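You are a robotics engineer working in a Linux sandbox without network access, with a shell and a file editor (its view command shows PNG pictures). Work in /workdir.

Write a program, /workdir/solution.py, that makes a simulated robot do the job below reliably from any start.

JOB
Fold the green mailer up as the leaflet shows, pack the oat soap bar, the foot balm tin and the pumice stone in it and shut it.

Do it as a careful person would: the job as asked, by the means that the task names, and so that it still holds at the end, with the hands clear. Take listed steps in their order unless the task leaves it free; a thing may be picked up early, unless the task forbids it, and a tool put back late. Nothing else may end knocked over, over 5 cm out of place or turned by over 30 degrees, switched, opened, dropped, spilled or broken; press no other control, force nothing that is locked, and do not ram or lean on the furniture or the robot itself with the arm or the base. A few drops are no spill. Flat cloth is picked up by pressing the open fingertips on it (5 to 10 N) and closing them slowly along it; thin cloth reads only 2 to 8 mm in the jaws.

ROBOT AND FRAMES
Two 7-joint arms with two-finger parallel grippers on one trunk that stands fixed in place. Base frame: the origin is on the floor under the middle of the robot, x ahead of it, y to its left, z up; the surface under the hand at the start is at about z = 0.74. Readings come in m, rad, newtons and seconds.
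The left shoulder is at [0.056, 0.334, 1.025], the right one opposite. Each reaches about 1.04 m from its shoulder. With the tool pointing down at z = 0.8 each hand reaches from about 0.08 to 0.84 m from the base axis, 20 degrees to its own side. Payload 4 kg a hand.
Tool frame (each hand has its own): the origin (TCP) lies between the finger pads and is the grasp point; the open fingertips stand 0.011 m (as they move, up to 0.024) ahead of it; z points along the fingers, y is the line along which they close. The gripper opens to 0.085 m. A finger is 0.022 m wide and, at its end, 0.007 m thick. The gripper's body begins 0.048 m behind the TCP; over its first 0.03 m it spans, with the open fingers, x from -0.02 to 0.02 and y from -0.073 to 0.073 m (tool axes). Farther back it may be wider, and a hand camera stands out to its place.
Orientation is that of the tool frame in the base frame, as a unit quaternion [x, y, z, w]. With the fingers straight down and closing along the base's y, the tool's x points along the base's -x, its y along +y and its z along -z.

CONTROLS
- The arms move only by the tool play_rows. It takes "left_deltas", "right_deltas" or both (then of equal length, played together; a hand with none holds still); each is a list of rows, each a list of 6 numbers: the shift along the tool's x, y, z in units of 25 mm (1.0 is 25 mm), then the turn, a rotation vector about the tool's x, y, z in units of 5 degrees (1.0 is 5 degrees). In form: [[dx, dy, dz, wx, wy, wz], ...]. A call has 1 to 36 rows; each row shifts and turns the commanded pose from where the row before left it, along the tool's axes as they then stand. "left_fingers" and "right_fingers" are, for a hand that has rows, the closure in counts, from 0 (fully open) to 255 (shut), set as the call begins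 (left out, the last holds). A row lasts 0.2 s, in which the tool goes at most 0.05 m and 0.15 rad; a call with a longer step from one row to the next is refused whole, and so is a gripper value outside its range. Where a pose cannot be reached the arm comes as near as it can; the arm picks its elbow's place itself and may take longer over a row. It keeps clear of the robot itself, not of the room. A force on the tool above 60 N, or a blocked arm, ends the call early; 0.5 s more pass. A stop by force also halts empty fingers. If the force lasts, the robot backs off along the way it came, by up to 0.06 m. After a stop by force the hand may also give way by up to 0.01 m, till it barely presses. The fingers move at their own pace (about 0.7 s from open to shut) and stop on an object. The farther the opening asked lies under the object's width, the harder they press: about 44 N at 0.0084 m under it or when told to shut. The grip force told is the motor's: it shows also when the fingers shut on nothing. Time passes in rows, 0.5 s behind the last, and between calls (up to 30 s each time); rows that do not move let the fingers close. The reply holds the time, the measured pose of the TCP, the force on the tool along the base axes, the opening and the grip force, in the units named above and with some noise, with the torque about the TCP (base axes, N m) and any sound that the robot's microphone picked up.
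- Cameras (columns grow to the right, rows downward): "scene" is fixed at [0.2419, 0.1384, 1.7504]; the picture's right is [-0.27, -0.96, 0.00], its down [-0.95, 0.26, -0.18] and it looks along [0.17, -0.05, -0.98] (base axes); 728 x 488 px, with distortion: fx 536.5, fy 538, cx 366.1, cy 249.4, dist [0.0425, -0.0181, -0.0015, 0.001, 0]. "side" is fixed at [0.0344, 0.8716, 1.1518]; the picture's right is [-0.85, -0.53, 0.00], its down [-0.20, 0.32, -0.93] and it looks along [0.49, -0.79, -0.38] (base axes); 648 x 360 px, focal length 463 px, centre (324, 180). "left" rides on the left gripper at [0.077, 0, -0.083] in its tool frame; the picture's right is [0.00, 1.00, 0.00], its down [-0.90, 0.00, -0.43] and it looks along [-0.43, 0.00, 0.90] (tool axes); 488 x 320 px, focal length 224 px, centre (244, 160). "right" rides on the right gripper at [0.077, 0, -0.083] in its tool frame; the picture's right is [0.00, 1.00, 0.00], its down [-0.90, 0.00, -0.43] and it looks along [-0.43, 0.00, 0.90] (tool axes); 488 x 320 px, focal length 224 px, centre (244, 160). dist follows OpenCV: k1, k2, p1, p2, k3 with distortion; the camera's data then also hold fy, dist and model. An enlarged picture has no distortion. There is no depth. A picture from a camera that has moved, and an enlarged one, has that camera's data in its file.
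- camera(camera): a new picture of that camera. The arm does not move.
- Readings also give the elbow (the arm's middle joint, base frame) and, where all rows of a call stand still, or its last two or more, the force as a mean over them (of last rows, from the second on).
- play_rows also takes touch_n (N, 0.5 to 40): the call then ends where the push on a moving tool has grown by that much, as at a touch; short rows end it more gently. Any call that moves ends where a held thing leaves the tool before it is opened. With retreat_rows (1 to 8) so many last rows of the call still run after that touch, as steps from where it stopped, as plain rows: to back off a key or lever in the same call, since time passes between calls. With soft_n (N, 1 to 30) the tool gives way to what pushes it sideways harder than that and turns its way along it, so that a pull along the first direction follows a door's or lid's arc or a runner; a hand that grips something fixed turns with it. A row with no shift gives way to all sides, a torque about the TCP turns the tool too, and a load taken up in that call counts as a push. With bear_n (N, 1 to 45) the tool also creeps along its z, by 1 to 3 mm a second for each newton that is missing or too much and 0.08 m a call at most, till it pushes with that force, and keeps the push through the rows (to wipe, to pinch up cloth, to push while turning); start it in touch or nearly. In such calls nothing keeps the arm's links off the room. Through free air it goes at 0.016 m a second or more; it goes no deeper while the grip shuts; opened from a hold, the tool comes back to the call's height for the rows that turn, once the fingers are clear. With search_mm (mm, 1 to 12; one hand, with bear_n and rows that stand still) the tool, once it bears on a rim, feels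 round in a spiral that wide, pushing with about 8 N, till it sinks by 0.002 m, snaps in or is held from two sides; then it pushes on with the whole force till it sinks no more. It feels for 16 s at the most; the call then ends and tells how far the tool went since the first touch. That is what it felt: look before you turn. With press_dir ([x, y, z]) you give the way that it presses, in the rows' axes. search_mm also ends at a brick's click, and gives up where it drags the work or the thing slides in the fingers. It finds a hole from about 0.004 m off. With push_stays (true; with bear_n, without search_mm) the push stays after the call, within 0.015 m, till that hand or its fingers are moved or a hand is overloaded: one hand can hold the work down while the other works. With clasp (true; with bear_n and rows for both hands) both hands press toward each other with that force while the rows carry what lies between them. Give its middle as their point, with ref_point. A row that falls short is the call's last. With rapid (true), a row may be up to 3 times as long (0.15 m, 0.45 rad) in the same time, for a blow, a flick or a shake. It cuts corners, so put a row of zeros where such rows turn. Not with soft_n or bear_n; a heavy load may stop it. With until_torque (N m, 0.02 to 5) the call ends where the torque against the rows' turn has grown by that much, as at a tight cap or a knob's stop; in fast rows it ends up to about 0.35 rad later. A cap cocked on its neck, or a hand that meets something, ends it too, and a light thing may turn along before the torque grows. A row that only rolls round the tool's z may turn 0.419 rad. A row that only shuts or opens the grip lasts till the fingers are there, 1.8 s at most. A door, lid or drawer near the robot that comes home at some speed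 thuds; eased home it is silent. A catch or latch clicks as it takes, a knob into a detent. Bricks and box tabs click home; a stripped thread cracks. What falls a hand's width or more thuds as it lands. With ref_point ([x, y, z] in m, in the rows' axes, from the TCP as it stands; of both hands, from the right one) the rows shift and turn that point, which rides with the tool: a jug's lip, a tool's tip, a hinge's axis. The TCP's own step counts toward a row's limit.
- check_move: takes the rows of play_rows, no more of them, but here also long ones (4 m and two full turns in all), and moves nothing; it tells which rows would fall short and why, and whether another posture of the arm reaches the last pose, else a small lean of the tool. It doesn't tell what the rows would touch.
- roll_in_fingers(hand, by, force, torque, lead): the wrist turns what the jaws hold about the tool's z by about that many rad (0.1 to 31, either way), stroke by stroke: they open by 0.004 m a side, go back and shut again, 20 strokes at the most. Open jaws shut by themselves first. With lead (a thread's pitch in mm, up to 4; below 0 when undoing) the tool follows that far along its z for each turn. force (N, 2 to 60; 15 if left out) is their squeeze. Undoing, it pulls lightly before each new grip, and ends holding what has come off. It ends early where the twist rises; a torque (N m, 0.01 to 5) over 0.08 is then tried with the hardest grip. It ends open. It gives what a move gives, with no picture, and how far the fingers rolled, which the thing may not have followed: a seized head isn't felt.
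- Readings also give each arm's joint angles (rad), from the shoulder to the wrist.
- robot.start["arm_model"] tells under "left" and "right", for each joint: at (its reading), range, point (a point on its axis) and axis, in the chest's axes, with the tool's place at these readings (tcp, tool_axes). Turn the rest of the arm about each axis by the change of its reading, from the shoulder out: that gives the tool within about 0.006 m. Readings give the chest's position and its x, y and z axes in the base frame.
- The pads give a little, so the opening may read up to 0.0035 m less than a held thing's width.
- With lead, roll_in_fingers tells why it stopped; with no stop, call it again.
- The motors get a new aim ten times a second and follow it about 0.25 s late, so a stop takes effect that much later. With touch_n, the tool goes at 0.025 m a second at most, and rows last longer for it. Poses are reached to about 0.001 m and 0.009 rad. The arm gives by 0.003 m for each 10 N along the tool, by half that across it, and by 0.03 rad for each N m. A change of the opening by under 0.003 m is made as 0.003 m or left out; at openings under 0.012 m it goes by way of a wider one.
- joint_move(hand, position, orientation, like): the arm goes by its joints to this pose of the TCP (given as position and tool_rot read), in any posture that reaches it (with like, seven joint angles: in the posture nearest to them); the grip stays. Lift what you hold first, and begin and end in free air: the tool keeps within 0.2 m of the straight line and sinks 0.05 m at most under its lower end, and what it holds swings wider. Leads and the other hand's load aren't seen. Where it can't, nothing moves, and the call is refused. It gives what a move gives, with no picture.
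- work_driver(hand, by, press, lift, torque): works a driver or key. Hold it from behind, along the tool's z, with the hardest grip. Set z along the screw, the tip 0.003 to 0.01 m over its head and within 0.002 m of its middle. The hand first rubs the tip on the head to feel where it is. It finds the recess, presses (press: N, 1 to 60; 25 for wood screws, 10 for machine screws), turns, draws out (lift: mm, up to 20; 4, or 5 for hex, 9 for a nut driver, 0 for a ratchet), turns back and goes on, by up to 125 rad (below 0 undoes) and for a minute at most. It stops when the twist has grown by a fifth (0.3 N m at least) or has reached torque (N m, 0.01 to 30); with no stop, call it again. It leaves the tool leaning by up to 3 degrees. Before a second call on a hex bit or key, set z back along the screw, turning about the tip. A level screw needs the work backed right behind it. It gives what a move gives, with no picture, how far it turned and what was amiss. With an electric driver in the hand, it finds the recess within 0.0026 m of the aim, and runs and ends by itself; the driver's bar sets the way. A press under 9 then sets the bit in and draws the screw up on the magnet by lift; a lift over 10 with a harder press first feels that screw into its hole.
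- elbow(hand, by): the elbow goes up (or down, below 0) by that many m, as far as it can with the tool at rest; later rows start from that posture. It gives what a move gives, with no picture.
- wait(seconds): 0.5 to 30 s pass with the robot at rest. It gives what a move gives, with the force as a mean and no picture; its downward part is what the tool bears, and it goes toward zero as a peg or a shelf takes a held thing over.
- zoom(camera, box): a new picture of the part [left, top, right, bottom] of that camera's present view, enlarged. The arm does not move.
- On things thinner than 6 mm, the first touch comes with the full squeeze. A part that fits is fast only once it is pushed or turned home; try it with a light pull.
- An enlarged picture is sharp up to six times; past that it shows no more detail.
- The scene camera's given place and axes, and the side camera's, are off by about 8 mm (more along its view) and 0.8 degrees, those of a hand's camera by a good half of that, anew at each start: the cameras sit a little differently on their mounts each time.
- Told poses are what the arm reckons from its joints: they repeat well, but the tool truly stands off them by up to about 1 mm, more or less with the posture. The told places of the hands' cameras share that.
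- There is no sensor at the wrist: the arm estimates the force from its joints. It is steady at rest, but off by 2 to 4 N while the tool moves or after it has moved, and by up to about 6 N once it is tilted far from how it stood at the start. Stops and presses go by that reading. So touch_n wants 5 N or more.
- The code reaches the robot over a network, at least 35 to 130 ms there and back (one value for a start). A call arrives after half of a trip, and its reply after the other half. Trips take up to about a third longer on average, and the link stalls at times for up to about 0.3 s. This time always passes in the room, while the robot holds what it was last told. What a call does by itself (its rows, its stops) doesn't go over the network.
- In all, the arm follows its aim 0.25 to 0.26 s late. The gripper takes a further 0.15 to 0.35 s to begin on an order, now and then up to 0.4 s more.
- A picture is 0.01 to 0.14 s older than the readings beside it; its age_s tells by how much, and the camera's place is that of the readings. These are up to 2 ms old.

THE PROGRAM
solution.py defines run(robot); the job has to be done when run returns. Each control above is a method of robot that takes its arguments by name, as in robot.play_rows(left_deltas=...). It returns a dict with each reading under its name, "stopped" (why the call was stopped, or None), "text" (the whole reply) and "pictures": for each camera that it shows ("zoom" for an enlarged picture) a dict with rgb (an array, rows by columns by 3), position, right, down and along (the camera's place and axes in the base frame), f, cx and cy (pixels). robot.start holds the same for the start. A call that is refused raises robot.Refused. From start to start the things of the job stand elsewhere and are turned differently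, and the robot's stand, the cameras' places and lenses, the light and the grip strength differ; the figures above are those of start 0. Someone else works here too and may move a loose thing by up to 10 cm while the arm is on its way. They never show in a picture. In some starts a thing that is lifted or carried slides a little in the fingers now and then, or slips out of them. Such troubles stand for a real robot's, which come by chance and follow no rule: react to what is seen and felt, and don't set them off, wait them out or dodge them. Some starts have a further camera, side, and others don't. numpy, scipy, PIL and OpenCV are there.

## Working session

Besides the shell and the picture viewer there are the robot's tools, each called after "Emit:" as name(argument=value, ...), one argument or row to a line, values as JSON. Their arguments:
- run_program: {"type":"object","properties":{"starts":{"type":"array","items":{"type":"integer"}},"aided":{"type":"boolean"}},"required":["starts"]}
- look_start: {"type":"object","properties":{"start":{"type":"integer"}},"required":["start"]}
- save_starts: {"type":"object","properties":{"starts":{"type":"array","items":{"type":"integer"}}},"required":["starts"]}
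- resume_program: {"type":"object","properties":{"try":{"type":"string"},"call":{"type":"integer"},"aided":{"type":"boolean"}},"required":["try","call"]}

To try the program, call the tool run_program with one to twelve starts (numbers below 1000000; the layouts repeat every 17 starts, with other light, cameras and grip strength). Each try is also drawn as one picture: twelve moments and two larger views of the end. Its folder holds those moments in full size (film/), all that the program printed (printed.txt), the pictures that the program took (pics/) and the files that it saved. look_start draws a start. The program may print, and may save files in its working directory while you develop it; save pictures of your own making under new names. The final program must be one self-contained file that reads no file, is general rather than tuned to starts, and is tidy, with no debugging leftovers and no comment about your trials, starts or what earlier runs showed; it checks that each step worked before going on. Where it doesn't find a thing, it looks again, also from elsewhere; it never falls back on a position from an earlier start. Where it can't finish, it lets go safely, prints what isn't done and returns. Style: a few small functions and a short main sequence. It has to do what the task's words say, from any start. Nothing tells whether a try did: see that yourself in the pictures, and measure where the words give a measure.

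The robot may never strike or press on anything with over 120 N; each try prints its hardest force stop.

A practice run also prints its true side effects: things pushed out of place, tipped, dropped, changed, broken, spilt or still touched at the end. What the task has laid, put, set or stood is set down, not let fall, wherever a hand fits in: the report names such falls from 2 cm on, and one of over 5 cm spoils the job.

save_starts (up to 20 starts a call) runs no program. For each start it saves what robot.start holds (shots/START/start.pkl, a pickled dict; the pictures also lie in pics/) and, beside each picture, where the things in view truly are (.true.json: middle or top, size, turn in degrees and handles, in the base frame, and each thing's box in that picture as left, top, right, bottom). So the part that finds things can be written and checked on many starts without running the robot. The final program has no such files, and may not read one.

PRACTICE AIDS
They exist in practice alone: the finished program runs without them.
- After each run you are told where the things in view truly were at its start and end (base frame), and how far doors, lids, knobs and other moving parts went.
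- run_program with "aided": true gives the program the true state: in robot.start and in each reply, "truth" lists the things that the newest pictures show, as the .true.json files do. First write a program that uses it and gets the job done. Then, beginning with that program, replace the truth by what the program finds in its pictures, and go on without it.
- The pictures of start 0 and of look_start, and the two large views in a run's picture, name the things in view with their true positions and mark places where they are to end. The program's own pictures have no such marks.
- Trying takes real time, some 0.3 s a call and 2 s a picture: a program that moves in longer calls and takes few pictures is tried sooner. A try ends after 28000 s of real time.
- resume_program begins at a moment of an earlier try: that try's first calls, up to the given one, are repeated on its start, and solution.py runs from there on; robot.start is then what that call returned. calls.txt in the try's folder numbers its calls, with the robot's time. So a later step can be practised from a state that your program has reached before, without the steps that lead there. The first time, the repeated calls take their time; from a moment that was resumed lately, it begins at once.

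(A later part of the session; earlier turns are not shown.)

View /tmp/m.png

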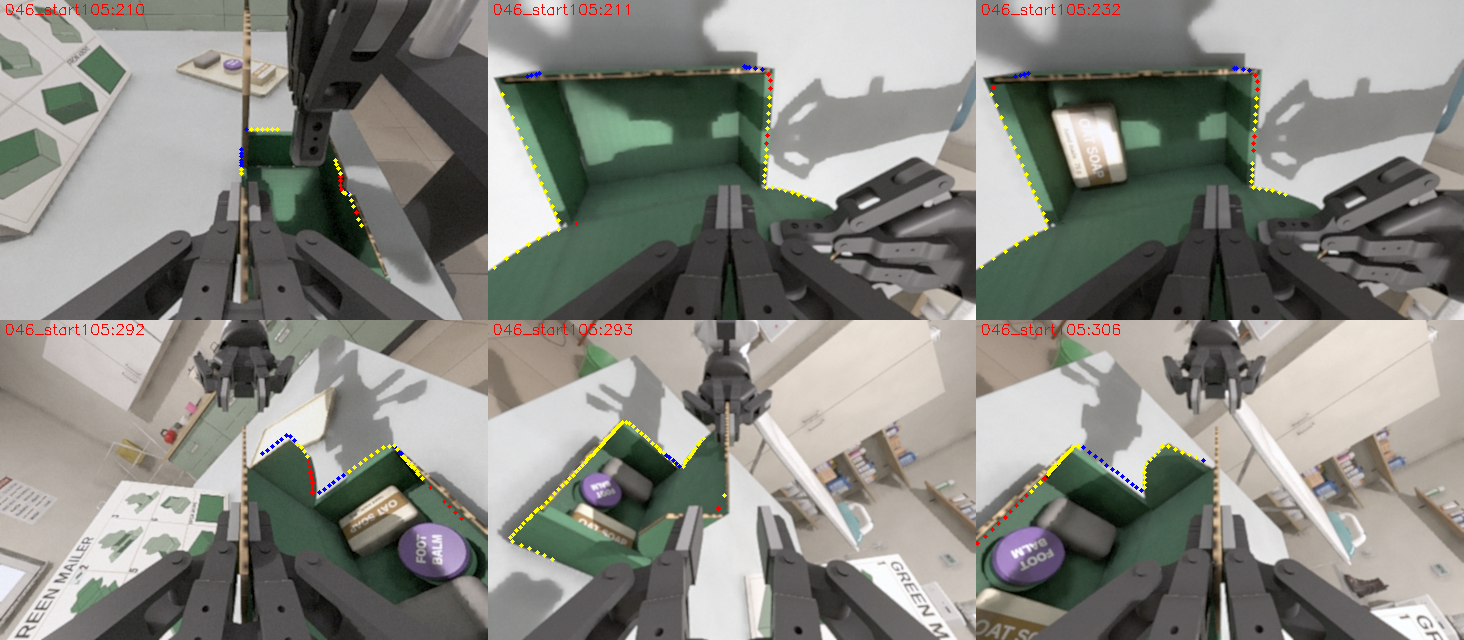

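```bash
cd /workdir && wc -l src/*.py && cat src/e_pack.py
```

```text
  118 src/a_model.py
  308 src/b_see.py
  171 src/c_rig.py
  313 src/d_fold.py
  336 src/e_pack.py
 1246 total


# ---------------------------------------------------------------- packing

def at_lid(side, x, height, depth, point, tilt=20, yaw=0, angle=0):
    """A hand that comes from its side: a point of it at x, so high up the lid and so deep in front of it."""
    lid = rot('x', angle)
    R = lid @ rot('z', side * yaw) @ aim(90 - 90 * side, 0, side * (90 - tilt))
    return pose((0, 54.1, 59.4) + lid @ (side * x, -depth, height), R, point)


def hold_lid(rig):
    """The left hand takes the box by its lid and bends that upright, while the right one holds the box down."""
    lean = rig.state['lid']
    grip = lambda x, angle: at_lid(LEFT, x, 67, 0, TIP, angle=angle)
    for _ in range(3):
        rig.arrive({LEFT: [pose((-170, -20, 110), aim(120, 15, -20)), grip(150, lean)]}, {LEFT: 50})
        rig.move({LEFT: [grip(61, lean)], RIGHT: [over_wall(RIGHT, 68)]})
        rig.move({RIGHT: [over_wall(RIGHT, 61)]}, {LEFT: 0}, step=4, still=3)
        if rig.gap(LEFT) > 1.2:
            rig.go(LEFT, [grip(61, angle) for angle in (0, -0.8 * lean, -1.6 * lean, -1.6 * lean, -0.8 * lean, 0)])
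            return rig.settle({'lid': 0})
        rig.move({LEFT: [grip(150, lean)], RIGHT: [over_wall(RIGHT, 100)]})
    raise Failed('the lid is not in the fingers')


def floor_under(rig, place):
    """How high over the table a thing lies there, on the tray or beside it."""
    return 4 * (rig.table.to_tray[tuple(cells(place))] == 0)


def holds(rig, thing):
    return -3.5 < rig.gap(RIGHT) - thing.width < 1.4 and rig.reply['right_gripper_force'] > 5


def lower(rig, way):
    """Lowers the right hand gently; False if it meets something on the way."""
    return rig.go(RIGHT, way, step=15, touch_n=10) or rig.go(RIGHT, way[-1:], step=15, touch_n=10)


def drag(rig, start, end):
    """The shut fingertips press on a thing that lies where it cannot be gripped and slide it along."""
    R = aim(90, 10, 12)
    at = lambda z: pose((*start, z), R, corner_on(R, (0, 0, 1)))
    rig.go(RIGHT, [at(100)], 0, still=1)
    if not rig.go(RIGHT, [at(14)], step=15, touch_n=8):
        rig.go(RIGHT, [rig.shifted(RIGHT, 0, 0, -3), rig.shifted(RIGHT, *np.subtract(end, start), -3)], step=6, still=1)
    rig.go(RIGHT, [rig.shifted(RIGHT, 0, 0, 70)], step=20)


def locate(rig, thing, last):
    """Looks for a thing where it was last seen, then from other places and farther afield."""
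    box = np.array([rig.state['x'], rig.state['y']])
    for around, z, spin in ((last, 930, -90), (last, 980, -20), (last, 940, -150), ((last + box) / 2, 1000, -90),
                            (box - (40, 0), 1000, 0), (last, 1050, -60)):
        x, y = around[:2] + rot('z', spin)[:2, 0] * 25
        rig.go(RIGHT, [rig.shifted(RIGHT, 0, 0, 20), above(rig, x, y, z, spin)], 85)
        rig.set_elbow(RIGHT)
        found = find_thing(thing, rig.views([RIGHT]), rig.state, around, 240, 4)
        if found is not None:
            return found
    raise Failed(f'the {thing.name} is not found')


def make_room(rig, thing, place, blocked):
    """Slides a bar out of the lane beside the box, or a thing that blocked the fingers away from the tray's rim.
    Returns its new place."""
    at, tray = (rig.local(np.r_[p[:2], TABLE], DOWN)[0][:2] for p in (place, rig.table.tray))
    if thing.side and 88 < at[0] < 155 and abs(at[1]) < 85:
        drag(rig, at, (118, -98))
    elif blocked:
        inward = (tray - at) / max(np.linalg.norm(tray - at), 15)
        drag(rig, at, at + inward * (15 if floor_under(rig, place) else -20))
    else:
        return place
    return locate(rig, thing, place[:2])


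def pick(rig, thing, last):
    """Grips a thing across its width and lifts it; returns the place it is taken from."""
    def grip(up, back=0):
        R = rot('z', (place[2] + 160) % 180 - 250) @ aim(90, 14) if thing.side else aim(-90)
        z = TABLE + floor_under(rig, place) + thing.height - thing.grip + up
        return rig.local(*pose((*place[:2], z), R, (back, 0, reach(thing.width))))

    place, blocked = locate(rig, thing, last), False
    for _ in range(8):
        before = place = make_room(rig, thing, place, blocked)
        rig.go(RIGHT, [grip(85, 40)], 85)
        seen = find_thing(thing, rig.views([RIGHT]), rig.state, before, 150, floor_under(rig, before))
        place, blocked = locate(rig, thing, before[:2]) if seen is None else seen, False
        if np.linalg.norm(place[:2] - before[:2]) > 15:
            continue
        rig.go(RIGHT, [grip(85), grip(40)], thing.width + 18, still=1)
        blocked = not lower(rig, [grip(0)])
        if not blocked:
            rig.go(RIGHT, gap=thing.width - 5, still=4)
            blocked = rig.gap(RIGHT) > thing.width + 1.4
        if holds(rig, thing):
            rig.go(RIGHT, [grip(35)], step=20)
            if holds(rig, thing):
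                return place[:2]
        rig.go(RIGHT, gap=thing.width + 18, still=2)
        rig.go(RIGHT, [grip(60)])
    raise Failed(f'the {thing.name} cannot be picked up')


def over_floor(thing, up, dx=0, dy=0):
    """The pose that holds a thing so far from where it is set down: as near to its wall as the fingers allow."""
    x, y, R = (thing.side * (44 - thing.width / 2), 3, aim(90, 14)) if thing.side else (0, -14, aim(0))
    return pose((x + dx, y + dy, 3 + thing.height - thing.grip + up), R, (0, 0, reach(thing.width)))


def carry(rig, thing):
    aside = 170 - 22 * thing.side
    rig.go(RIGHT, [over_floor(thing, 40, aside + 25, -15), over_floor(thing, 80, aside - 15, -10)])
    if holds(rig, thing):
        rig.go(RIGHT, [over_floor(thing, 80, 0, -5 * abs(thing.side))])


def take_up(rig, thing, place):
    """Slides a thing that has fallen into the box to where the fingers fit beside it, and grips it again."""
    dx, gap = -8 * thing.side, thing.width + (14 if thing.side else 5)
    p, R = over_floor(thing, 0, dx)
    room = (p + R[:, 2] * reach(thing.width))[:2]
    if np.linalg.norm(place - room) > 3:
        drag(rig, place, room)
    rig.go(RIGHT, [over_floor(thing, 80, dx, -5)], gap, still=1)
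    lower(rig, [over_floor(thing, 50, dx), over_floor(thing, 1, dx)])
    rig.go(RIGHT, gap=thing.width - 5, still=4)
    if holds(rig, thing):
        rig.go(RIGHT, [over_floor(thing, 12, dx), over_floor(thing, 12)], step=8)
    else:
        rig.go(RIGHT, gap=gap, still=2)


def set_down(rig, thing):
    """Lowers a thing to the floor and pushes it, if it is a bar, to just short of its wall. False if it was lost."""
    lower(rig, [over_floor(thing, 45)] * int(rig.goal[RIGHT][0][2] > TABLE + 90) + [over_floor(thing, 0.5)])
    held = holds(rig, thing)
    rig.go(RIGHT, gap=thing.width + 4, still=3)
    rig.go(RIGHT, [rig.shifted(RIGHT, 0, -4, 30 if thing.side else 80)], step=15)
    if held and thing.side:
        pusher = lambda x, z: pose((thing.side * x, 3, z), aim(90, 14))
        rig.go(RIGHT, [pusher(29 - thing.width, 34)], 0, still=2)
        rig.go(RIGHT, [pusher(29 - thing.width, 10), pusher(15.5, 10)], step=12, still=2)
        rig.go(RIGHT, [pusher(8, 10), pusher(8, 60)], step=20)
    return held


def look_in(rig):
    rig.go(RIGHT, [rig.shifted(RIGHT, 0, -5, max(0, TABLE + 120 - rig.goal[RIGHT][0][2]))])
    rig.go(RIGHT, [pose((-30, 10, 125), aim(90, 0, 18))], 0)
    return contents(rig.look()[-1], rig.state)


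def stow(rig, thing, before):
    """Brings a thing to its place in the box, also after it has slipped. Takes and returns the box's contents."""
    last, place = rig.table.tray, None
    for attempt in range(7):
        if place is None:
            last = (pick(rig, thing, last) + (rig.state['x'], rig.state['y'] - 120)) / 2
            carry(rig, thing)
        else:
            take_up(rig, thing, place)
        placed = holds(rig, thing) and set_down(rig, thing)
        after = look_in(rig)
        place = newcomer(before, after)
        if place is not None and (attempt > 3 or placed and abs(place[0] - 50 * thing.side) < 9):
            return after
    raise Failed(f'the {thing.name} does not get into the box')


def pack(rig):
    """The two bars go to the side walls, leaving room for the lid's wings; the tin goes between them."""
    inside = look_in(rig)
    for thing in THINGS:
        inside = stow(rig, thing, inside)


# ---------------------------------------------------------------- shutting the lid

WEDGE = {RIGHT: (65, 16), LEFT: (57, 14)}
SLANT = aim(90, 18, 30)


def at_wing(side, x, depth, gap, height=84, angle=0):
    """The front finger's pad at x and so deep in front of the lid, the other finger behind the lid."""
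    return at_lid(side, x, height, depth, (11, -side * gap / 2, reach(gap)), 12, 6, angle)


def wedge(side, angle=0):
    """The jaws hold the lid and its folded wing between them."""
    x, gap = WEDGE[side]
    return at_wing(side, x, gap - 1.8, gap, angle=angle)


def at_tuck(rig, side, x):
    """A hand that comes from its side, the tuck flap's plane between its fingers and their tips at x."""
    lid, flap = rot('x', rig.state['lid']), rot('x', rig.state['lid'] + rig.state['tuck'] - 6)
    return pose((side * x, 54.1, 59.4) + 104.8 * lid[:, 2] + (18 + x / 5) * flap[:, 2], flap @ aim(90 - 90 * side, 0, 78 * side))


def on_tuck(lid, angle, radius, off=0, R=SLANT, x=-55):
    """The shut fingertips on the tuck flap's outside, so far from its crease, for those angles of lid and flap."""
    along, normal = rot('x', lid + angle)[:, 2], rot('x', lid + angle)[:, 1]
    crease = np.array([x, 54.1, 59.4]) + 104.8 * rot('x', lid)[:, 2]
    return pose(crease + radius * along + (1.5 + off) * normal, R, corner_on(R, normal))


def on_lid(angle, off=0):
    lid = rot('x', angle)
    return pose((-10, 54.1, 59.4) + lid @ (0, 1.5 + off, 92), SLANT, corner_on(SLANT, (0, 0, 1)))


def bend_tuck(rig):
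    R = aim(0, 10, 15)
    flap = lambda angle, off=0: on_tuck(0, angle, 38, off, R, 0)
    rig.go(RIGHT, [rig.shifted(RIGHT, 0, -10, 90), pose((0, 30, 250), R), pose((0, 80, 245), R), flap(0, 20)], 0)
    rig.go(RIGHT, [flap(angle) for angle in range(0, 121, 15)], step=12)
    rig.go(RIGHT, [flap(90), flap(65), flap(58, 10), pose((60, 0, 240), R)], step=20)
    rig.go(RIGHT, [pose((170, 30, 200), aim(0, 0, 50))])
    rig.set_elbow(RIGHT, 70)
    rig.look({'lid': 0, 'tuck': 58})
    if rig.state['tuck'] < 35:
        raise Failed('the tuck flap is not bent')


def hold_tuck(rig, side):
    for _ in range(3):
        rig.go(side, [at_tuck(rig, side, 100), at_tuck(rig, side, 15)], step=25)
        rig.go(side, gap=0, still=4)
        if rig.gap(side) > 1.2:
            return
        rig.go(side, [at_tuck(rig, side, 130)])
        rig.arrive({side: [at_tuck(rig, side, 130)]}, {side: 32}, 96 + 20 * side)
    raise Failed('the tuck flap is not in the fingers')


def fold_wing(rig, side):
    """One finger sweeps a wing round its crease, and the jaws squeeze it against the lid."""
    for radius in 33, 38, 38:
        rig.go(side, [at_wing(side, 150, -24, 36)], 36)
        rig.set_elbow(side, 96 + 20 * side)
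        rig.go(side, [at_wing(side, 112, -18, 36, 78)])
        sweep = [at_wing(side, 78.7 + radius * cos(a), radius * sin(a) - 8, 36, 78) for a in (0, 20, 40, 60, 80)]
        rig.go(side, sweep + [at_wing(side, 76, 26, 36, 80), at_wing(side, WEDGE[side][0], 21, 36)], step=9)
        rig.go(side, [wedge(side)], WEDGE[side][1], still=3)
        rig.go(side, [at_wing(side, 72, 20, 26)], 26, still=1)
        rig.go(side, [at_wing(side, 120, 20, 26)], step=15)
        rig.go(side, [at_tuck(rig, side, 120)], 32)
        rig.look({('wing', side): 65})
        if rig.state['wing', side] > 20:
            return rig.settle({('wing', side): 65})
        rig.go(side, [at_wing(side, 150, 20, 26)])
    raise Failed(f'the {HAND[side]} wing is not folded')


def fold_wings(rig):
    """Each wing is folded while the other hand holds the tuck flap; then both hands wedge their wing to the lid."""
    rig.go(LEFT, gap=32, still=2)
    rig.go(LEFT, [at_lid(LEFT, 150, 65, 0, TIP), at_tuck(rig, LEFT, 120)])
    rig.look()
    for side in RIGHT, LEFT:
        hold_tuck(rig, -side)
        fold_wing(rig, side)
        rig.go(-side, gap=26, still=2)
        rig.go(-side, [at_tuck(rig, -side, 130)])
    rig.move({side: [at_wing(side, 120, 19, 26)] for side in HAND}, {LEFT: 26})
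    for side in HAND:
        rig.set_elbow(side, 96 + 20 * side)
    rig.look()
    rig.move({side: [at_wing(side, 95, 19, 26)] for side in HAND})
    rig.move({side: [at_wing(side, WEDGE[side][0] + 3, 19, 26)] for side in HAND}, step=8)
    rig.move({side: [wedge(side)] for side in HAND}, {side: WEDGE[side][1] for side in HAND}, still=3)


def tuck_in(rig):
    """The lid is lowered until the wings are inside the walls, then on with the flap pushed behind the front wall."""
    rig.move({side: [wedge(side, angle) for angle in range(5, 51, 5)] for side in HAND})
    rig.go(RIGHT, [at_wing(RIGHT, 68, 17, 24, angle=50)], 24, still=1)
    rig.go(RIGHT, [at_wing(RIGHT, x, 17, 24, angle=50) for x in (84, 100, 140)], step=14)
    rig.go(RIGHT, [pose((135, -55, 170), SLANT)], 0)
    angles = 54, 58, 62, 65, 68
    for push in 124, 130, 136:
        rig.go(RIGHT, [pose((40, -50, 195), SLANT)])
        rig.set_elbow(RIGHT, 70)
        rig.state.update({'lid': 46, 'tuck': 50, ('wing', RIGHT): 88})
        rig.look()
        rig.go(RIGHT, [on_tuck(50, 45, 38, 25)])
        rig.go(RIGHT, [on_tuck(50, *k) for k in ((55, 38), (70, 37), (85, 35), (100, 32), (push, 28))], step=10)
        rig.move({LEFT: [wedge(LEFT, a) for a in angles], RIGHT: [on_tuck(a, push, 26) for a in angles]})
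        held_up = measured(rig.reply, LEFT)[0][2] - rig.goal[LEFT][0][2]
        rig.go(RIGHT, [on_tuck(68, 105, 26, 12), on_tuck(68, 105, -20, 12), pose((30, -40, 150), SLANT)], step=15)
        rig.state['lid'] = 65
        rig.look({'tuck': 104})
        if held_up < 3 and rig.state['tuck'] > 82:
            return
        rig.go(LEFT, [wedge(LEFT, a) for a in (62, 56, 50)])
    raise Failed('the tuck flap does not go in')


def shut_lid(rig):
    """The right hand takes the lid over from the left one and presses it home."""
    rig.go(RIGHT, [on_lid(68, 15), on_lid(68)], step=15)
    rig.go(LEFT, [at_wing(LEFT, 60, 13, 24, angle=68)], 24, still=1)
    rig.go(LEFT, [at_wing(LEFT, x, 13, 24, angle=68) for x in (84, 100, 140)], step=14)
    rig.settle({('wing', LEFT): 89, ('wing', RIGHT): 89})
    for last in 93, 95, 97:
        rig.go(RIGHT, [on_lid(angle) for angle in (72, 76, 80, 84, 88, last)], step=8, still=1, touch_n=18)
        rig.go(RIGHT, [on_lid(90, 20)], step=10)
        rig.move({LEFT: [at_wing(LEFT, 200, 13, 24, angle=68)], RIGHT: [pose((30, -60, 150), aim(90, 10, 10))]})
        rig.state.update(lid=75, tuck=98)
        rig.look({'lid': 90, 'tuck': 90})
        if rig.state['lid'] > 85 and rig.state['tuck'] > 80:
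            return
    raise Failed('the lid does not stay shut with its flap inside')


STEPS = (survey, square_up, raise_back, raise_front, fold_right_ears, fold_left_ears, stand_walls, roll_left_wall,
         roll_right_wall, finish_box, hold_lid, pack, bend_tuck, fold_wings, tuck_in, shut_lid)


def run(robot):
    rig, undone = Rig(robot), list(STEPS)
    try:
        while undone:
            undone[0](rig)
            undone.pop(0)
        print('The mailer is folded, packed and shut.')
    except (Failed, robot.Refused) as problem:
        print(f'Stopped: {problem}. Not done:', ', '.join(step.__name__.replace('_', ' ') for step in undone))
    try:
        rig.let_go()
    except (Failed, robot.Refused) as problem:
        print(f'The hands are not clear: {problem}')
```

```bash
cd /workdir && cat src/c_rig.py
```

```text
# ---------------------------------------------------------------- moving the hands

def pose(place, R, point=TIP):
    """The tool pose that puts a point of the tool at a place."""
    return np.array(place, float) - R @ point, R


def spin_and_lean(side, R):
    """A tool's turn about the vertical, within that wrist's own range, and its lean as a rotation vector."""
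    axis = np.cross([0, 0, -1], R[:, 2])
    lean = axis / max(np.linalg.norm(axis), 1e-9) * np.arctan2(np.linalg.norm(axis), -R[2, 2])
    upright = Rotation.from_rotvec(-lean).as_matrix() @ R @ DOWN
    least = -60 if side == LEFT else -270
    return (np.degrees(np.arctan2(upright[1, 0], upright[0, 0])) - least) % 360 + least, lean


def fine_path(side, poses, step, turn):
    """The poses after the first, filled in so that none is more than a step and a turn from the one before."""
    path = []
    for (p0, R0), (p1, R1) in zip(poses, poses[1:]):
        (spin0, lean0), (spin1, lean1) = spin_and_lean(side, R0), spin_and_lean(side, R1)
        angle = np.hypot(spin1 - spin0, np.degrees(np.linalg.norm(lean1 - lean0)))
        count = max(1, int(np.ceil(max(np.linalg.norm(p1 - p0) / step, angle / turn) - 1e-3)))
        while True:
            shares = np.arange(count + 1) / count
            turns = [Rotation.from_rotvec(lean0 + t * (lean1 - lean0)).as_matrix() @ aim(spin0 + t * (spin1 - spin0)) for t in shares]
            if max(Rotation.from_matrix(a.T @ b).magnitude() for a, b in zip(turns, turns[1:])) < 0.145:
                break
            count += 1
        path += [(p0 + t * (p1 - p0), R) for t, R in zip(shares[1:], turns[1:])]
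    return path


def rows(poses):
    return [np.r_[R0.T @ (p1 - p0) / 25, Rotation.from_matrix(R0.T @ R1).as_rotvec(degrees=True) / 5].tolist()
            for (p0, R0), (p1, R1) in zip(poses, poses[1:])]


class Rig:
    """The two hands, moved by poses in the box frame, and what is known about the mailer."""

    def __init__(self, robot):
        self.robot, self.reply = robot, robot.start
        self.goal = {side: measured(self.reply, side) for side in HAND}
        self.state = defaultdict(float)
        self.springy = set()
        self.table, self.clicks = None, 0

    def call(self, control, **arguments):
        """Uses one of the robot's controls and counts the clicks that are heard meanwhile."""
        reply = getattr(self.robot, control)(**arguments)
        self.clicks += ''.join(re.findall('heard:.*', reply['text'])).count('click')
        return reply

    def local(self, p, R):
        origin, B = box_frame(self.state)
        return B.T @ (p - origin), B.T @ R

    def world(self, p, R):
        origin, B = box_frame(self.state)
        return origin + B @ p, B @ R

    def shifted(self, side, x, y, z):
        p, R = self.local(*self.goal[side])
        return p + (x, y, z), R

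    def gap(self, side):
        return 1000 * self.reply[HAND[side] + '_finger_gap']

    def posture(self, side, target):
        """Goes to a pose with the elbow out and the wrist in the middle of its range."""
        p, R = self.world(*target)
        spin = np.radians(spin_and_lean(side, R)[0])
        like = [-0.7, 1.2, -1.5, 2.1, 1.25, 1.35, 1.77 - spin] if side == LEFT else [0.5, 1.2, -1.2, 1.3, 1.1, 1.35, 1.57 + spin]
        self.reply = self.call('joint_move', hand=HAND[side], position=(p / 1000).tolist(), like=[float(q) for q in like],
                               orientation=Rotation.from_matrix(R).as_quat().tolist())
        if self.reply['stopped']:
            self.goal[side] = measured(self.reply, side)
            raise Failed(self.reply['stopped'])
        self.goal[side] = p, R

    def set_elbow(self, side, swivel=76):
        """Swings an elbow that has drifted back to so many degrees outward from straight up."""
        shoulder, (p, R) = np.array([56, -334 * side, 1025]), measured(self.reply, side)
        outward = side * np.cross(p - 310 * R[:, 2] - shoulder, (0, 0, 1))
        upward = side * np.cross(outward, p - 310 * R[:, 2] - shoulder)
        outward, upward = outward / np.linalg.norm(outward), upward / np.linalg.norm(upward)
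        out, up = np.array([outward, upward]) @ (1000 * np.array(self.reply[HAND[side] + '_elbow']) - shoulder)
        if out > 0 and abs(np.degrees(np.arctan2(out, up)) - swivel) > 8:
            self.reply = self.call('elbow', hand=HAND[side], by=(np.hypot(out, up) * cos(swivel) - up) * upward[2] / 1000)

    def move(self, ways, gaps=None, step=44, turn=8, still=0, **options):
        """Plays the hands' ways together. The openings are set as the move begins."""
        gaps = gaps or {}
        paths = {side: fine_path(side, [self.goal[side]] + ([self.world(*p) for p in ways.get(side, [])] or [self.goal[side]]), step, turn)
                 for side in {*ways, *gaps}}
        count = max(map(len, paths.values())) + still
        paths = {side: path + path[-1:] * (count - len(path)) for side, path in paths.items()}
        fingers = {HAND[side] + '_fingers': round(255 * (1 - gap / 85)) for side, gap in gaps.items()}
        return self.play(paths, fingers, options)

    def play(self, paths, fingers, options, hitches=0):
        """Returns False if the move ended at a touch that was asked for."""
        deltas = {HAND[side] + '_deltas': rows([self.goal[side]] + path[:36]) for side, path in paths.items()}
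        self.reply = self.call('play_rows', **deltas, **fingers, **options)
        stopped = self.reply['stopped'] or ''
        if stopped or 'out of reach' in self.reply['text']:
            self.goal.update({side: measured(self.reply, side) for side in HAND if side in paths or HAND[side] in stopped})
            if 'touch_n' in options and 'as was asked' in self.reply['text']:
                return False
            if not stopped and all(np.linalg.norm(path[-1][0] - self.goal[side][0]) < 2 + 3 * hitches for side, path in paths.items()):
                return True
            if hitches > 1 or stopped and 'left the tool' not in self.reply['text']:
                raise Failed(stopped or 'a pose is out of reach')
            row = re.search(r'stopped in row (\d+)', self.reply['text'])
            rest = {side: path[int(row[1]) - 1 if row else min(len(path), 36) - 1:] for side, path in paths.items()}
            paths = {side: fine_path(side, [self.goal[side]] + path, 45, 8.3) for side, path in rest.items()}
            count = max(map(len, paths.values()))
            return self.play({side: p[:1] * (count - len(p)) + p for side, p in paths.items()}, {}, options, hitches + 1)
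        self.goal.update({side: path[:36][-1] for side, path in paths.items()})
        rest = {side: path[36:] for side, path in paths.items() if len(path) > 36}
        return self.play(rest, {}, options, hitches) if rest else True

    def go(self, side, way=(), gap=None, **options):
        return self.move({side: way}, None if gap is None else {side: gap}, **options)

    def views(self, sides=HAND):
        return [View(side, self.call('camera', camera=HAND[side])['pictures'][HAND[side]], self.reply, self.state) for side in sides]

    def settle(self, angles):
        """Notes creases that are held at known angles from now on."""
        self.state.update(angles)
        self.springy -= set(angles)

    def look(self, expected=None, sides=HAND):
        """Finds the mailer's place and its free creases' angles anew; expected gives those that were just moved."""
        expected, views = expected or {}, self.views(sides)
        self.springy |= set(expected)
        spread = {'x': 10, 'y': 10, 'yaw': 4, **{name: 15 if name in expected else 5 for name in self.springy}}
        guesses = [defaultdict(float, {**self.state, **angles}) for angles in ([expected, {}] if expected else [{}])]
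        state, share = min((fit(views, guess, spread) for guess in guesses), key=lambda found: clash(views, found[0]))
        if share < 0.6:
            state, share = min((fit(views, guess, spread) for guess in likely_places(views, guesses[0])),
                               key=lambda found: clash(views, found[0]))
        if share < 0.4:
            raise Failed('the mailer is not seen as it should be')
        self.state = state
        return views

    def arrive(self, ways, gaps=None, swivel=76):
        """Moves, looks, and follows the mailer if it is not where it was thought to be."""
        self.move(ways, gaps)
        for side in ways:
            self.set_elbow(side, swivel)
        self.look()
        for _ in range(3):
            if all(np.linalg.norm(self.world(*way[-1])[0] - self.goal[side][0]) < 10 for side, way in ways.items()):
                break
            self.move({side: way[-1:] for side, way in ways.items()})
            self.look()

    def let_go(self):
        """Frees whatever the hands hold and draws them back and up."""
        self.move({}, {side: min(self.gap(side) + 14, 85) for side in HAND}, still=2)
        ways = {}
        for side in HAND:
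            p, R = self.local(*self.goal[side])
            ways[side] = [(p - 60 * R[:, 2], R), (p - 60 * R[:, 2] + (0, 0, max(0, 160 - p[2])), R)]
        self.move(ways, step=20)
```

```bash
cd /workdir && cat src/d_fold.py
```

```text
# ---------------------------------------------------------------- finding the blank and laying it square

def above(rig, x, y, z, spin):
    """A hand that points straight down, given in the base frame."""
    return rig.local(np.array([x, y, z], float), aim(spin))


def survey(rig):
    """Finds the blank, the tray and the leaflet, and calibrates both hand cameras on the blank."""
    rig.posture(LEFT, above(rig, 430, 330, 1060, 0))
    rig.posture(RIGHT, above(rig, 430, -130, 1060, 0))
    cameras = {(side, i): 5 if i < 3 else 0.5 for side in HAND for i in range(6)}
    for shift in 0, 60, -40:
        views = []
        for spin, left, right in (0, 330, -130), (90, 190, -90):
            rig.move({LEFT: [above(rig, 440 + shift, left, 1045, spin)], RIGHT: [above(rig, 440 + shift, right, 1045, -spin)]}, {LEFT: 85, RIGHT: 85})
            views += rig.views()
        rig.state.update(find_blank(views[2:], rig.state))
        x, y, _ = rig.world(np.array([0, 40, 0]), DOWN)[0].clip((380, 100, 0), (480, 230, 0))
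        for spin, ahead in (90, 0), (-20, 30):
            rig.move({side: [above(rig, x + ahead, y - 130 * side, 930, -spin * side)] for side in HAND})
            views += rig.views()
        state, share = fit(views, rig.state, {'x': 30, 'y': 30, 'yaw': 8, **cameras}, (24, 24, 12, 12, 6, 6, 4, 4, 3, 3))
        table = Table(views[:4], state)
        if share > 0.9 and table.tray is not None:
            rig.state, rig.table = state, table
            return
    raise Failed('the flat blank or the tray is not found')


def footprint(angles):
    """Box-frame points along those edges of the mailer that lie near the table."""
    corners = np.vstack([points for points, _ in slabs(defaultdict(float, {**angles, 'x': 0, 'y': 0, 'yaw': 0}))])
    rim = (corners[RIM_FROM] + RIM_SHARE * (corners[RIM_TO] - corners[RIM_FROM]))[::2]
    return rim[rim[:, 2] < TABLE + 30, :2]


def work_places(table):
    """Where to raise the lid and where to fold the rest, with room for the fingers at the edges."""
    x, y = np.meshgrid(np.arange(table.edge + 60, max(410, table.edge + 61), 5), np.arange(215, 400, 5))
    later = np.maximum(table.edge + 145, 445 + 0.4 * (y - 215))
    room = np.minimum(table.room(np.vstack([footprint({}), [(-50, 303), (0, 303)]]), x, y, -90),
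                      table.room(np.vstack([footprint({'back': 45}), [(255, -20), (255, 20)]]), later, y, -90))
    best = (2 * y - x + 50 * (5 - room).clip(0)).argmin()
    return (x.flat[best], y.flat[best]), (later.flat[best], y.flat[best])


def next_place(table, state, goal):
    """The next x, y and yaw on the blank's way to the goal, clear of the tray and the leaflet."""
    outline, steps = footprint(state), np.arange(-150, 151, 10)
    turn = np.clip(-90 - state['yaw'], -26, 26)
    x, y = np.meshgrid(goal[0] + steps, goal[1] + steps)
    cost = np.hypot(x - goal[0], y - goal[1]) + 5 * (table.edge + 25 + 125 * abs(cos(state['yaw'] + turn)) - x).clip(0)
    room = table.room(outline, state['x'], state['y'], state['yaw'])
    for t in 0.25, 0.5, 0.75, 1:
        there = table.room(outline, state['x'] + t * (x - state['x']), state['y'] + t * (y - state['y']), state['yaw'] + t * turn)
        cost += 10 * (min(room + 15 * t, 10 + abs(turn) / 3) - there).clip(0)
    return x.flat[cost.argmin()], y.flat[cost.argmin()], state['yaw'] + turn


def slide(rig, goal):
    """Both hands press on the side walls and slide and turn the blank until its lid points away from the robot."""
    def pressing(side, z, x=None, y=None, yaw=None):
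        origin, B = box_frame(rig.state if x is None else {'x': x, 'y': y, 'yaw': yaw})
        R = aim(-30) if side == RIGHT else aim(30)
        lean = rot('z', -90) @ (rot('x', 12) @ rot('y', 18) if side == RIGHT else rot('y', -8)) @ rot('z', 90)
        return rig.local(*pose(origin + B @ (125 * side, 0, z), lean @ R))

    for _ in range(12):
        rig.arrive({side: [rig.shifted(side, 0, 0, 20), pressing(side, 80)] for side in HAND}, {LEFT: 0, RIGHT: 0})
        start = np.array([rig.state[k] for k in ('x', 'y', 'yaw')])
        if np.linalg.norm(start[:2] - goal) < 8 and abs(start[2] + 90) < 3:
            return
        end = np.array(next_place(rig.table, rig.state, goal))
        way = (end - start) * (1, 1, 1.35)
        count = int(max(abs(way[2]) / 4, np.linalg.norm(way[:2]) / 12)) + 1
        rig.move({side: [pressing(side, 12)] for side in HAND})
        rig.move({side: [pressing(side, -4)] + [pressing(side, -4, *start + way * i / count) for i in range(1, count + 1)] for side in HAND}, step=12)
        rig.state.update(zip(('x', 'y', 'yaw'), end))
    raise Failed('the blank does not come square')


def square_up(rig):
    slide(rig, work_places(rig.table)[0])


# ---------------------------------------------------------------- folding the box

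class Crease:
    """Poses of a hand that lifts the panels beyond one crease of the floor with its outer finger."""

    def __init__(self, turn, offset, length, along, gap, side=0):
        self.turn, self.offset, self.length, self.along, self.gap = rot('z', turn), offset, length, along, gap
        self.flip, self.rolls = side or 1, -side or 1

    def at(self, u, z, lean, roll=0, yaw=0, point=None):
        """u outward from the crease and z up, the wrist leaning outward; by default for the outer pad's corner."""
        point = np.array(point or (9 * self.rolls, -self.gap / 2, reach(self.gap))) * (self.flip, self.flip, 1)
        R = rot('z', yaw * self.rolls) @ aim(0 if self.flip > 0 else 180, lean, roll * self.rolls)
        return pose(self.turn @ (self.along, -self.offset - u, z), self.turn @ R, point)

    def under(self, angle, inset=12, lean=42, roll=15, yaw=0):
        """The pad's corner so far under the free edge of the panels, raised to that angle."""
        radius = self.length - inset
        return self.at(radius * cos(angle), radius * sin(angle) - 1, lean, roll, yaw)

    def beside(self, z):
        return self.at(self.length + 14, z, 42, 15)

    def prop(self):
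        return self.at(self.length - 17, 9, 42, 15)


def corner_on(R, normal):
    """The point of the shut fingertips that meets a face with this outward normal."""
    x, y, _ = np.clip(-4 * R.T @ normal, -1, 1)
    return TIP + (11 * x, 7 * y, 0)


def holding(side, x, y, front, out):
    """The way of a hand that comes from its own side to hold the floor down, and its pose as it presses."""
    R = aim(90 - 150 * side, front, side * out)
    return [pose((x, y, 12), R, TIP + (0, 0, 60)), pose((x, y, 12), R)], pose((x, y, out / 7 - 7), R)


def raise_back(rig):
    """A pad lifts the lid's far edge by friction, rolls its corner under it and swings it well past upright."""
    crease, R = Crease(180, 54, 214.5, 25, 50), aim(0, 33, 20)
    beside = lambda z: crease.at(224.5, z, 4, 0, -5)
    for side in HAND:
        rig.posture(side, pose((150 * side, 0, 200), aim(90 - 90 * side)))
    for inset in 4, 6, 8, 5:
        rig.arrive({LEFT: [beside(70)], RIGHT: [rig.shifted(RIGHT, 0, 0, 15), pose((20, -42, 60), R)]}, {LEFT: 50}, 55)
        rig.move({LEFT: [beside(10)], RIGHT: [pose((20, -42, 12), R)]})
        rig.move({LEFT: [beside(-1.5)], RIGHT: [pose((20, -42, -3), R)]}, step=5)
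        rig.look(dict.fromkeys(rig.springy, 0))
        scoop = [crease.under(a, inset, 4, roll, -5) for a, roll in ((0, 0), (0, 0), (2, 0), (4, 10), (7, 24))]
        rig.go(LEFT, scoop + [crease.under(11, 3, 14, 24, 2), crease.under(16, 2, 21, 24, 2)], step=6, turn=5)
        up = [crease.under(a, 3.4 - a / 11, 18 + a / 5, 24, 2) for a in range(24, 55, 6)]
        up += [crease.under(*k) for k in ((60, 0, 30, 22, 2), (66, 7, 30, 15), (72, 15, 28, 8), (78, 21, 24, 0))]
        over = [crease.under(a, 23, 25 - 0.3 * (a - 68), 0) for a in (*range(84, 133, 8), *range(124, 63, -6))]
        rig.go(LEFT, up + over + [crease.under(64, -30, 25, 0)], step=27)
        rig.go(LEFT, [pose((-30, 150, 275), aim(180))])
        rig.look({'back': 55, 'lid': 6, 'tuck': 2})
        if rig.state['back'] > 40:
            return rig.settle({'lid': 0.85 * rig.state['lid'], 'tuck': 1})
    raise Failed('the back wall does not rise')


def raise_front(rig):
    """The left hand tips the blank back by its lid, so that the right can get a finger under the front wall."""
    def tipping(angle, R=aim(90, 12, -10)):
        back, lid = rot('x', rig.state['back'] - angle), rot('x', rig.state['back'] + rig.state['lid'] - angle)
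        return pose((-20, 54.1, 1.5) + back @ (0, 58, 0) + lid @ (0, 82, 1.5), R, corner_on(R, lid[:, 2]))

    crease = Crease(0, 54, 58, 28, 66)
    way, press = holding(LEFT, -5, 15, 10, 35)
    for _ in range(3):
        slide(rig, work_places(rig.table)[1])
        rig.arrive({LEFT: [pose((-60, 40, 150), aim(100, 10, -10)), tipping(-14)], RIGHT: [crease.beside(70)]}, {RIGHT: 66})
        rig.move({LEFT: [tipping(-3)], RIGHT: [crease.beside(9)]})
        rig.go(LEFT, [tipping(4), tipping(11)], step=6)
        rig.go(RIGHT, [crease.prop()], step=12)
        rig.go(LEFT, [tipping(4), tipping(-3)], step=6)
        rig.go(LEFT, [tipping(-14), pose((-50, 20, 110), aim(170, 10, -15)), way[0], pose((-5, 15, 20), press[1])])
        rig.go(LEFT, [press], step=5)
        rig.go(RIGHT, [crease.under(a) for a in (30, 42, 55, 68, *range(80, 131, 10), *range(120, 49, -10))] + [crease.under(45, -25)], step=12)
        rig.look({'front': 60})
        if rig.state['front'] > 45:
            return
        rig.move({LEFT: way[::-1], RIGHT: [rig.shifted(RIGHT, 30, 0, 40)]})
    raise Failed('the front wall does not rise')


def fold_ears(rig, side, leave):
    """One hand holds the floor while the other sweeps the two ears of its side inwards."""
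    def tip(end, x, y, z, out, front=0):
        return pose((side * x, end * y, z), aim(90 - 90 * side, front * (end > 0), side * out))

    way, press = holding(LEFT, -65, 5, 15, 28) if side == RIGHT else holding(RIGHT, 48, -8, 2, 22)
    rig.move({side: leave[side] + [tip(-1, 150, 102, 40, 38)], -side: leave[-side] + way}, {LEFT: 0, RIGHT: 0})
    rig.set_elbow(-side)
    rig.go(-side, [press], step=6)
    rig.look()
    for end, ear in (-1, 'front ear'), (1, 'back ear'):
        rig.set_elbow(side)
        at, back = (lambda *k: tip(end, *k)), end > 0
        rig.go(side, [at(160, -20, 80, 30), at(170, 70, 45, 38), at(150, 102, 30, 38)] * back + [at(116, 100, 16, 38)])
        rig.go(side, [at(116, 80, 16, 36), at(114, 60, 18, 32, 8), at(108, 42, 22, 20 + 8 * back, 22), at(92, 30, 24, 10, 24),
                      at(74, 31, 23, 0, 22), at(57, 43 + 4 * back, 22 - 3 * back, 0, 12)], step=10)
        rig.go(side, [at(74, 31, 26, 0, 18), at(92, 24, 30, 10, 20), at(110, 5, 40, 15, 15), at(130, 0, 70, 25, 10)], step=12)
        rig.look({(ear, side): 78})
        if rig.state[ear, side] < 50:
            raise Failed(f'the {HAND[side]} {ear} is not folded in')


def fold_right_ears(rig):
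    fold_ears(rig, RIGHT, {RIGHT: [rig.shifted(RIGHT, 30, -10, 10)], LEFT: [rig.shifted(LEFT, 0, 0, 15)]})


def fold_left_ears(rig):
    fold_ears(rig, LEFT, {LEFT: [rig.shifted(LEFT, -30, -10, 50), pose((-160, -40, 90), aim(200, 10, -35))],
                          RIGHT: [pose((110, -5, 110), aim(-30, 10, 22))]})


def at_right_ears(x, back, gap):
    return pose((x, 11, 14), aim(90, 35), (0, 0, reach(gap) + back))


def stand_walls(rig):
    """The left hand draws the front and back walls upright by their ears; the right pinches its ears together."""
    def jaws(x, y, z, front, gap):
        return pose((x, y, z), aim(180, front, -14), (0, 0, reach(gap)))

    rig.arrive({LEFT: [jaws(-105, 12, 110, -7, 85), jaws(-92, 12, 80, -7, 85)],
                RIGHT: [rig.shifted(RIGHT, 15, -5, 75), pose((125, -45, 110), aim(20, 20, 20)), pose((120, -70, 110), aim(90, 30, 10))]},
               {LEFT: 85, RIGHT: 0})
    rig.go(LEFT, [jaws(-92, 12, 63.5, -7, 85), jaws(-91, -5, 62, -7, 85), jaws(-91, -5, 57, 0, 85)], step=6, turn=4)
    for x, y, z, front, gap in (-90, 0, 54, 4, 62), (-89, 6, 50, 9, 44), (-88, 6, 45, 13, 26), (-87, 7, 39.5, 15, 14):
        rig.go(LEFT, [jaws(x, y, z, front, gap)], gap, still=1)
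    rig.look({'front': 89, 'back': 88, **{(ear, s): 86 for ear in ('front ear', 'back ear') for s in HAND}})
    if min(rig.state['front'], rig.state['back']) < 78:
        raise Failed('the front and back walls do not stand upright')
    rig.go(RIGHT, [at_right_ears(88, 75, 28), at_right_ears(88, 50, 28)], 28)
    rig.go(RIGHT, [at_right_ears(88, 0, 28)], step=12)
    rig.go(RIGHT, [at_right_ears(85, 0, 3)], 0, still=3)


def lift_side(rig, side, leave):
    """The hand that holds the box tips it, so that the other can get under the side wall and bend it up."""
    crease, tip = Crease(90 * side, 88.3, 120.2, 0, 66, side), rot('y', -7 * side)
    for attempt in range(3):
        rig.arrive({side: leave * (attempt == 0) + [crease.beside(70)]}, {side: 66}, 85 - 10 * side)
        p, R = level = rig.local(*rig.goal[-side])
        pivot = np.array([-90 * side, 0, 0])
        rig.move({side: [crease.beside(9)], -side: [(pivot + tip @ (p - pivot), tip @ R)]}, step=20, turn=2.5)
        rig.go(side, [crease.prop()], step=12)
        rig.go(-side, [level], turn=2.5)
        rig.go(side, [crease.under(a, 14) for a in (14, 24, 34, 44, 54, 64, 54, 44, 34, 24)] + [crease.under(20, -25), crease.under(30, -50)], step=20)
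        rig.look({('outer', side): 28, ('top', side): 2, ('inner', side): 2})
        if rig.state['outer', side] + rig.state['top', side] / 2 > 15:
            return
    raise Failed(f'the {HAND[side]} wall does not rise')


def roll_side(rig, side):
    """Pushes the side wall upright, rolls its inner half over the ears and pinches it until the tabs click."""
    crease = Crease(90 * side, 88.3, 120.2, -5 * side, 0, side)

    def pad(u, z, lean, gap):
        return crease.at(u, z, lean, 15, point=(0, gap / 2, reach(gap)))

    rig.go(side, [pad(150, 60, 48, 0), pad(135, 22, 48, 0)], 0)
    rig.go(side, [pad(104, 20, 48, 0)] + [pad(93 * cos(a), 93 * sin(a), 48 - (a - 20) / 3.5, 0) for a in (20, 32, 44, 56, 66)], step=15)
    rig.go(side, [pad(12, 99, 30, 54)], 54, still=1)
    rig.go(side, [pad(*k, 54) for k in ((-11, 104, 27), (-37, 91, 20), (-50, 67, 10), (-51, 48, 4), (-48, 33, 0))], step=10)
    rig.go(side, [pad(-37.5, 23, 0, 41)], 41, still=1)
    rig.go(side, [pad(-24.5, 15, 0, 27)], 27, still=1)
    heard = rig.clicks
    for z in 13, 11, 15, 11, 16, 12:
        for u, gap in (-14.5, 17), (-8.5, 11), (-7.5, 8):
            rig.go(side, [pad(u, z, 0, gap)], gap, still=1)
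        if rig.gap(side) < 11.5 and (rig.clicks > heard or z < 13):
            break
    else:
        raise Failed(f'the {HAND[side]} inner wall does not close')
    rig.settle({('outer', side): 90, ('top', side): 81, ('inner', side): 99, ('front ear', side): 90, ('back ear', side): 90})


def roll_left_wall(rig):
    lift_side(rig, LEFT, [rig.shifted(LEFT, -12, -12, 50)])
    roll_side(rig, LEFT)


def roll_right_wall(rig):
    rig.go(RIGHT, gap=24, still=2)
    rig.go(RIGHT, [at_right_ears(87, 0, 24), at_right_ears(88, 75, 24)], step=25)
    lift_side(rig, RIGHT, [pose((150, -40, 90), aim(60, 20, 15))])
    roll_side(rig, RIGHT)
    rig.settle({'front': 89, 'back': 90})


def finish_box(rig):
    """Both hands slide the box to where the right one can pack it, then press the wall tops flat."""
    grips = {side: rig.shifted(side, 0, 0, 4) for side in HAND}
    rig.move({side: [grips[side]] for side in HAND}, step=4)
    rig.state.update(y=max(210, rig.state['y'] - 110), yaw=-90)
    rig.move({side: [grips[side]] for side in HAND}, step=12, turn=2)
    rig.move({}, {LEFT: 22, RIGHT: 22}, still=2)
    rig.move({side: [rig.shifted(side, 0, -20, 75)] for side in HAND})
    rig.look()
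    for force in 23, 38:
        for side in RIGHT, LEFT:
            press_top(rig, side, force)
        if rig.clicks >= 4:
            return
    raise Failed('the four tabs of the side walls do not click')


def over_wall(side, z):
    return pose((84 * side, 0, z), aim(90, 15))


def press_top(rig, side, force):
    rig.go(side, [over_wall(side, 80), over_wall(side, 66)], 0)
    for z in 54, 51, 48, 45:
        rig.go(side, [over_wall(side, z)], step=3, still=2)
        if rig.reply[HAND[side] + '_force'][2] > force:
            break
    rig.go(side, [over_wall(side, 100)])
    rig.settle({('top', side): 88, ('inner', side): 92})
```

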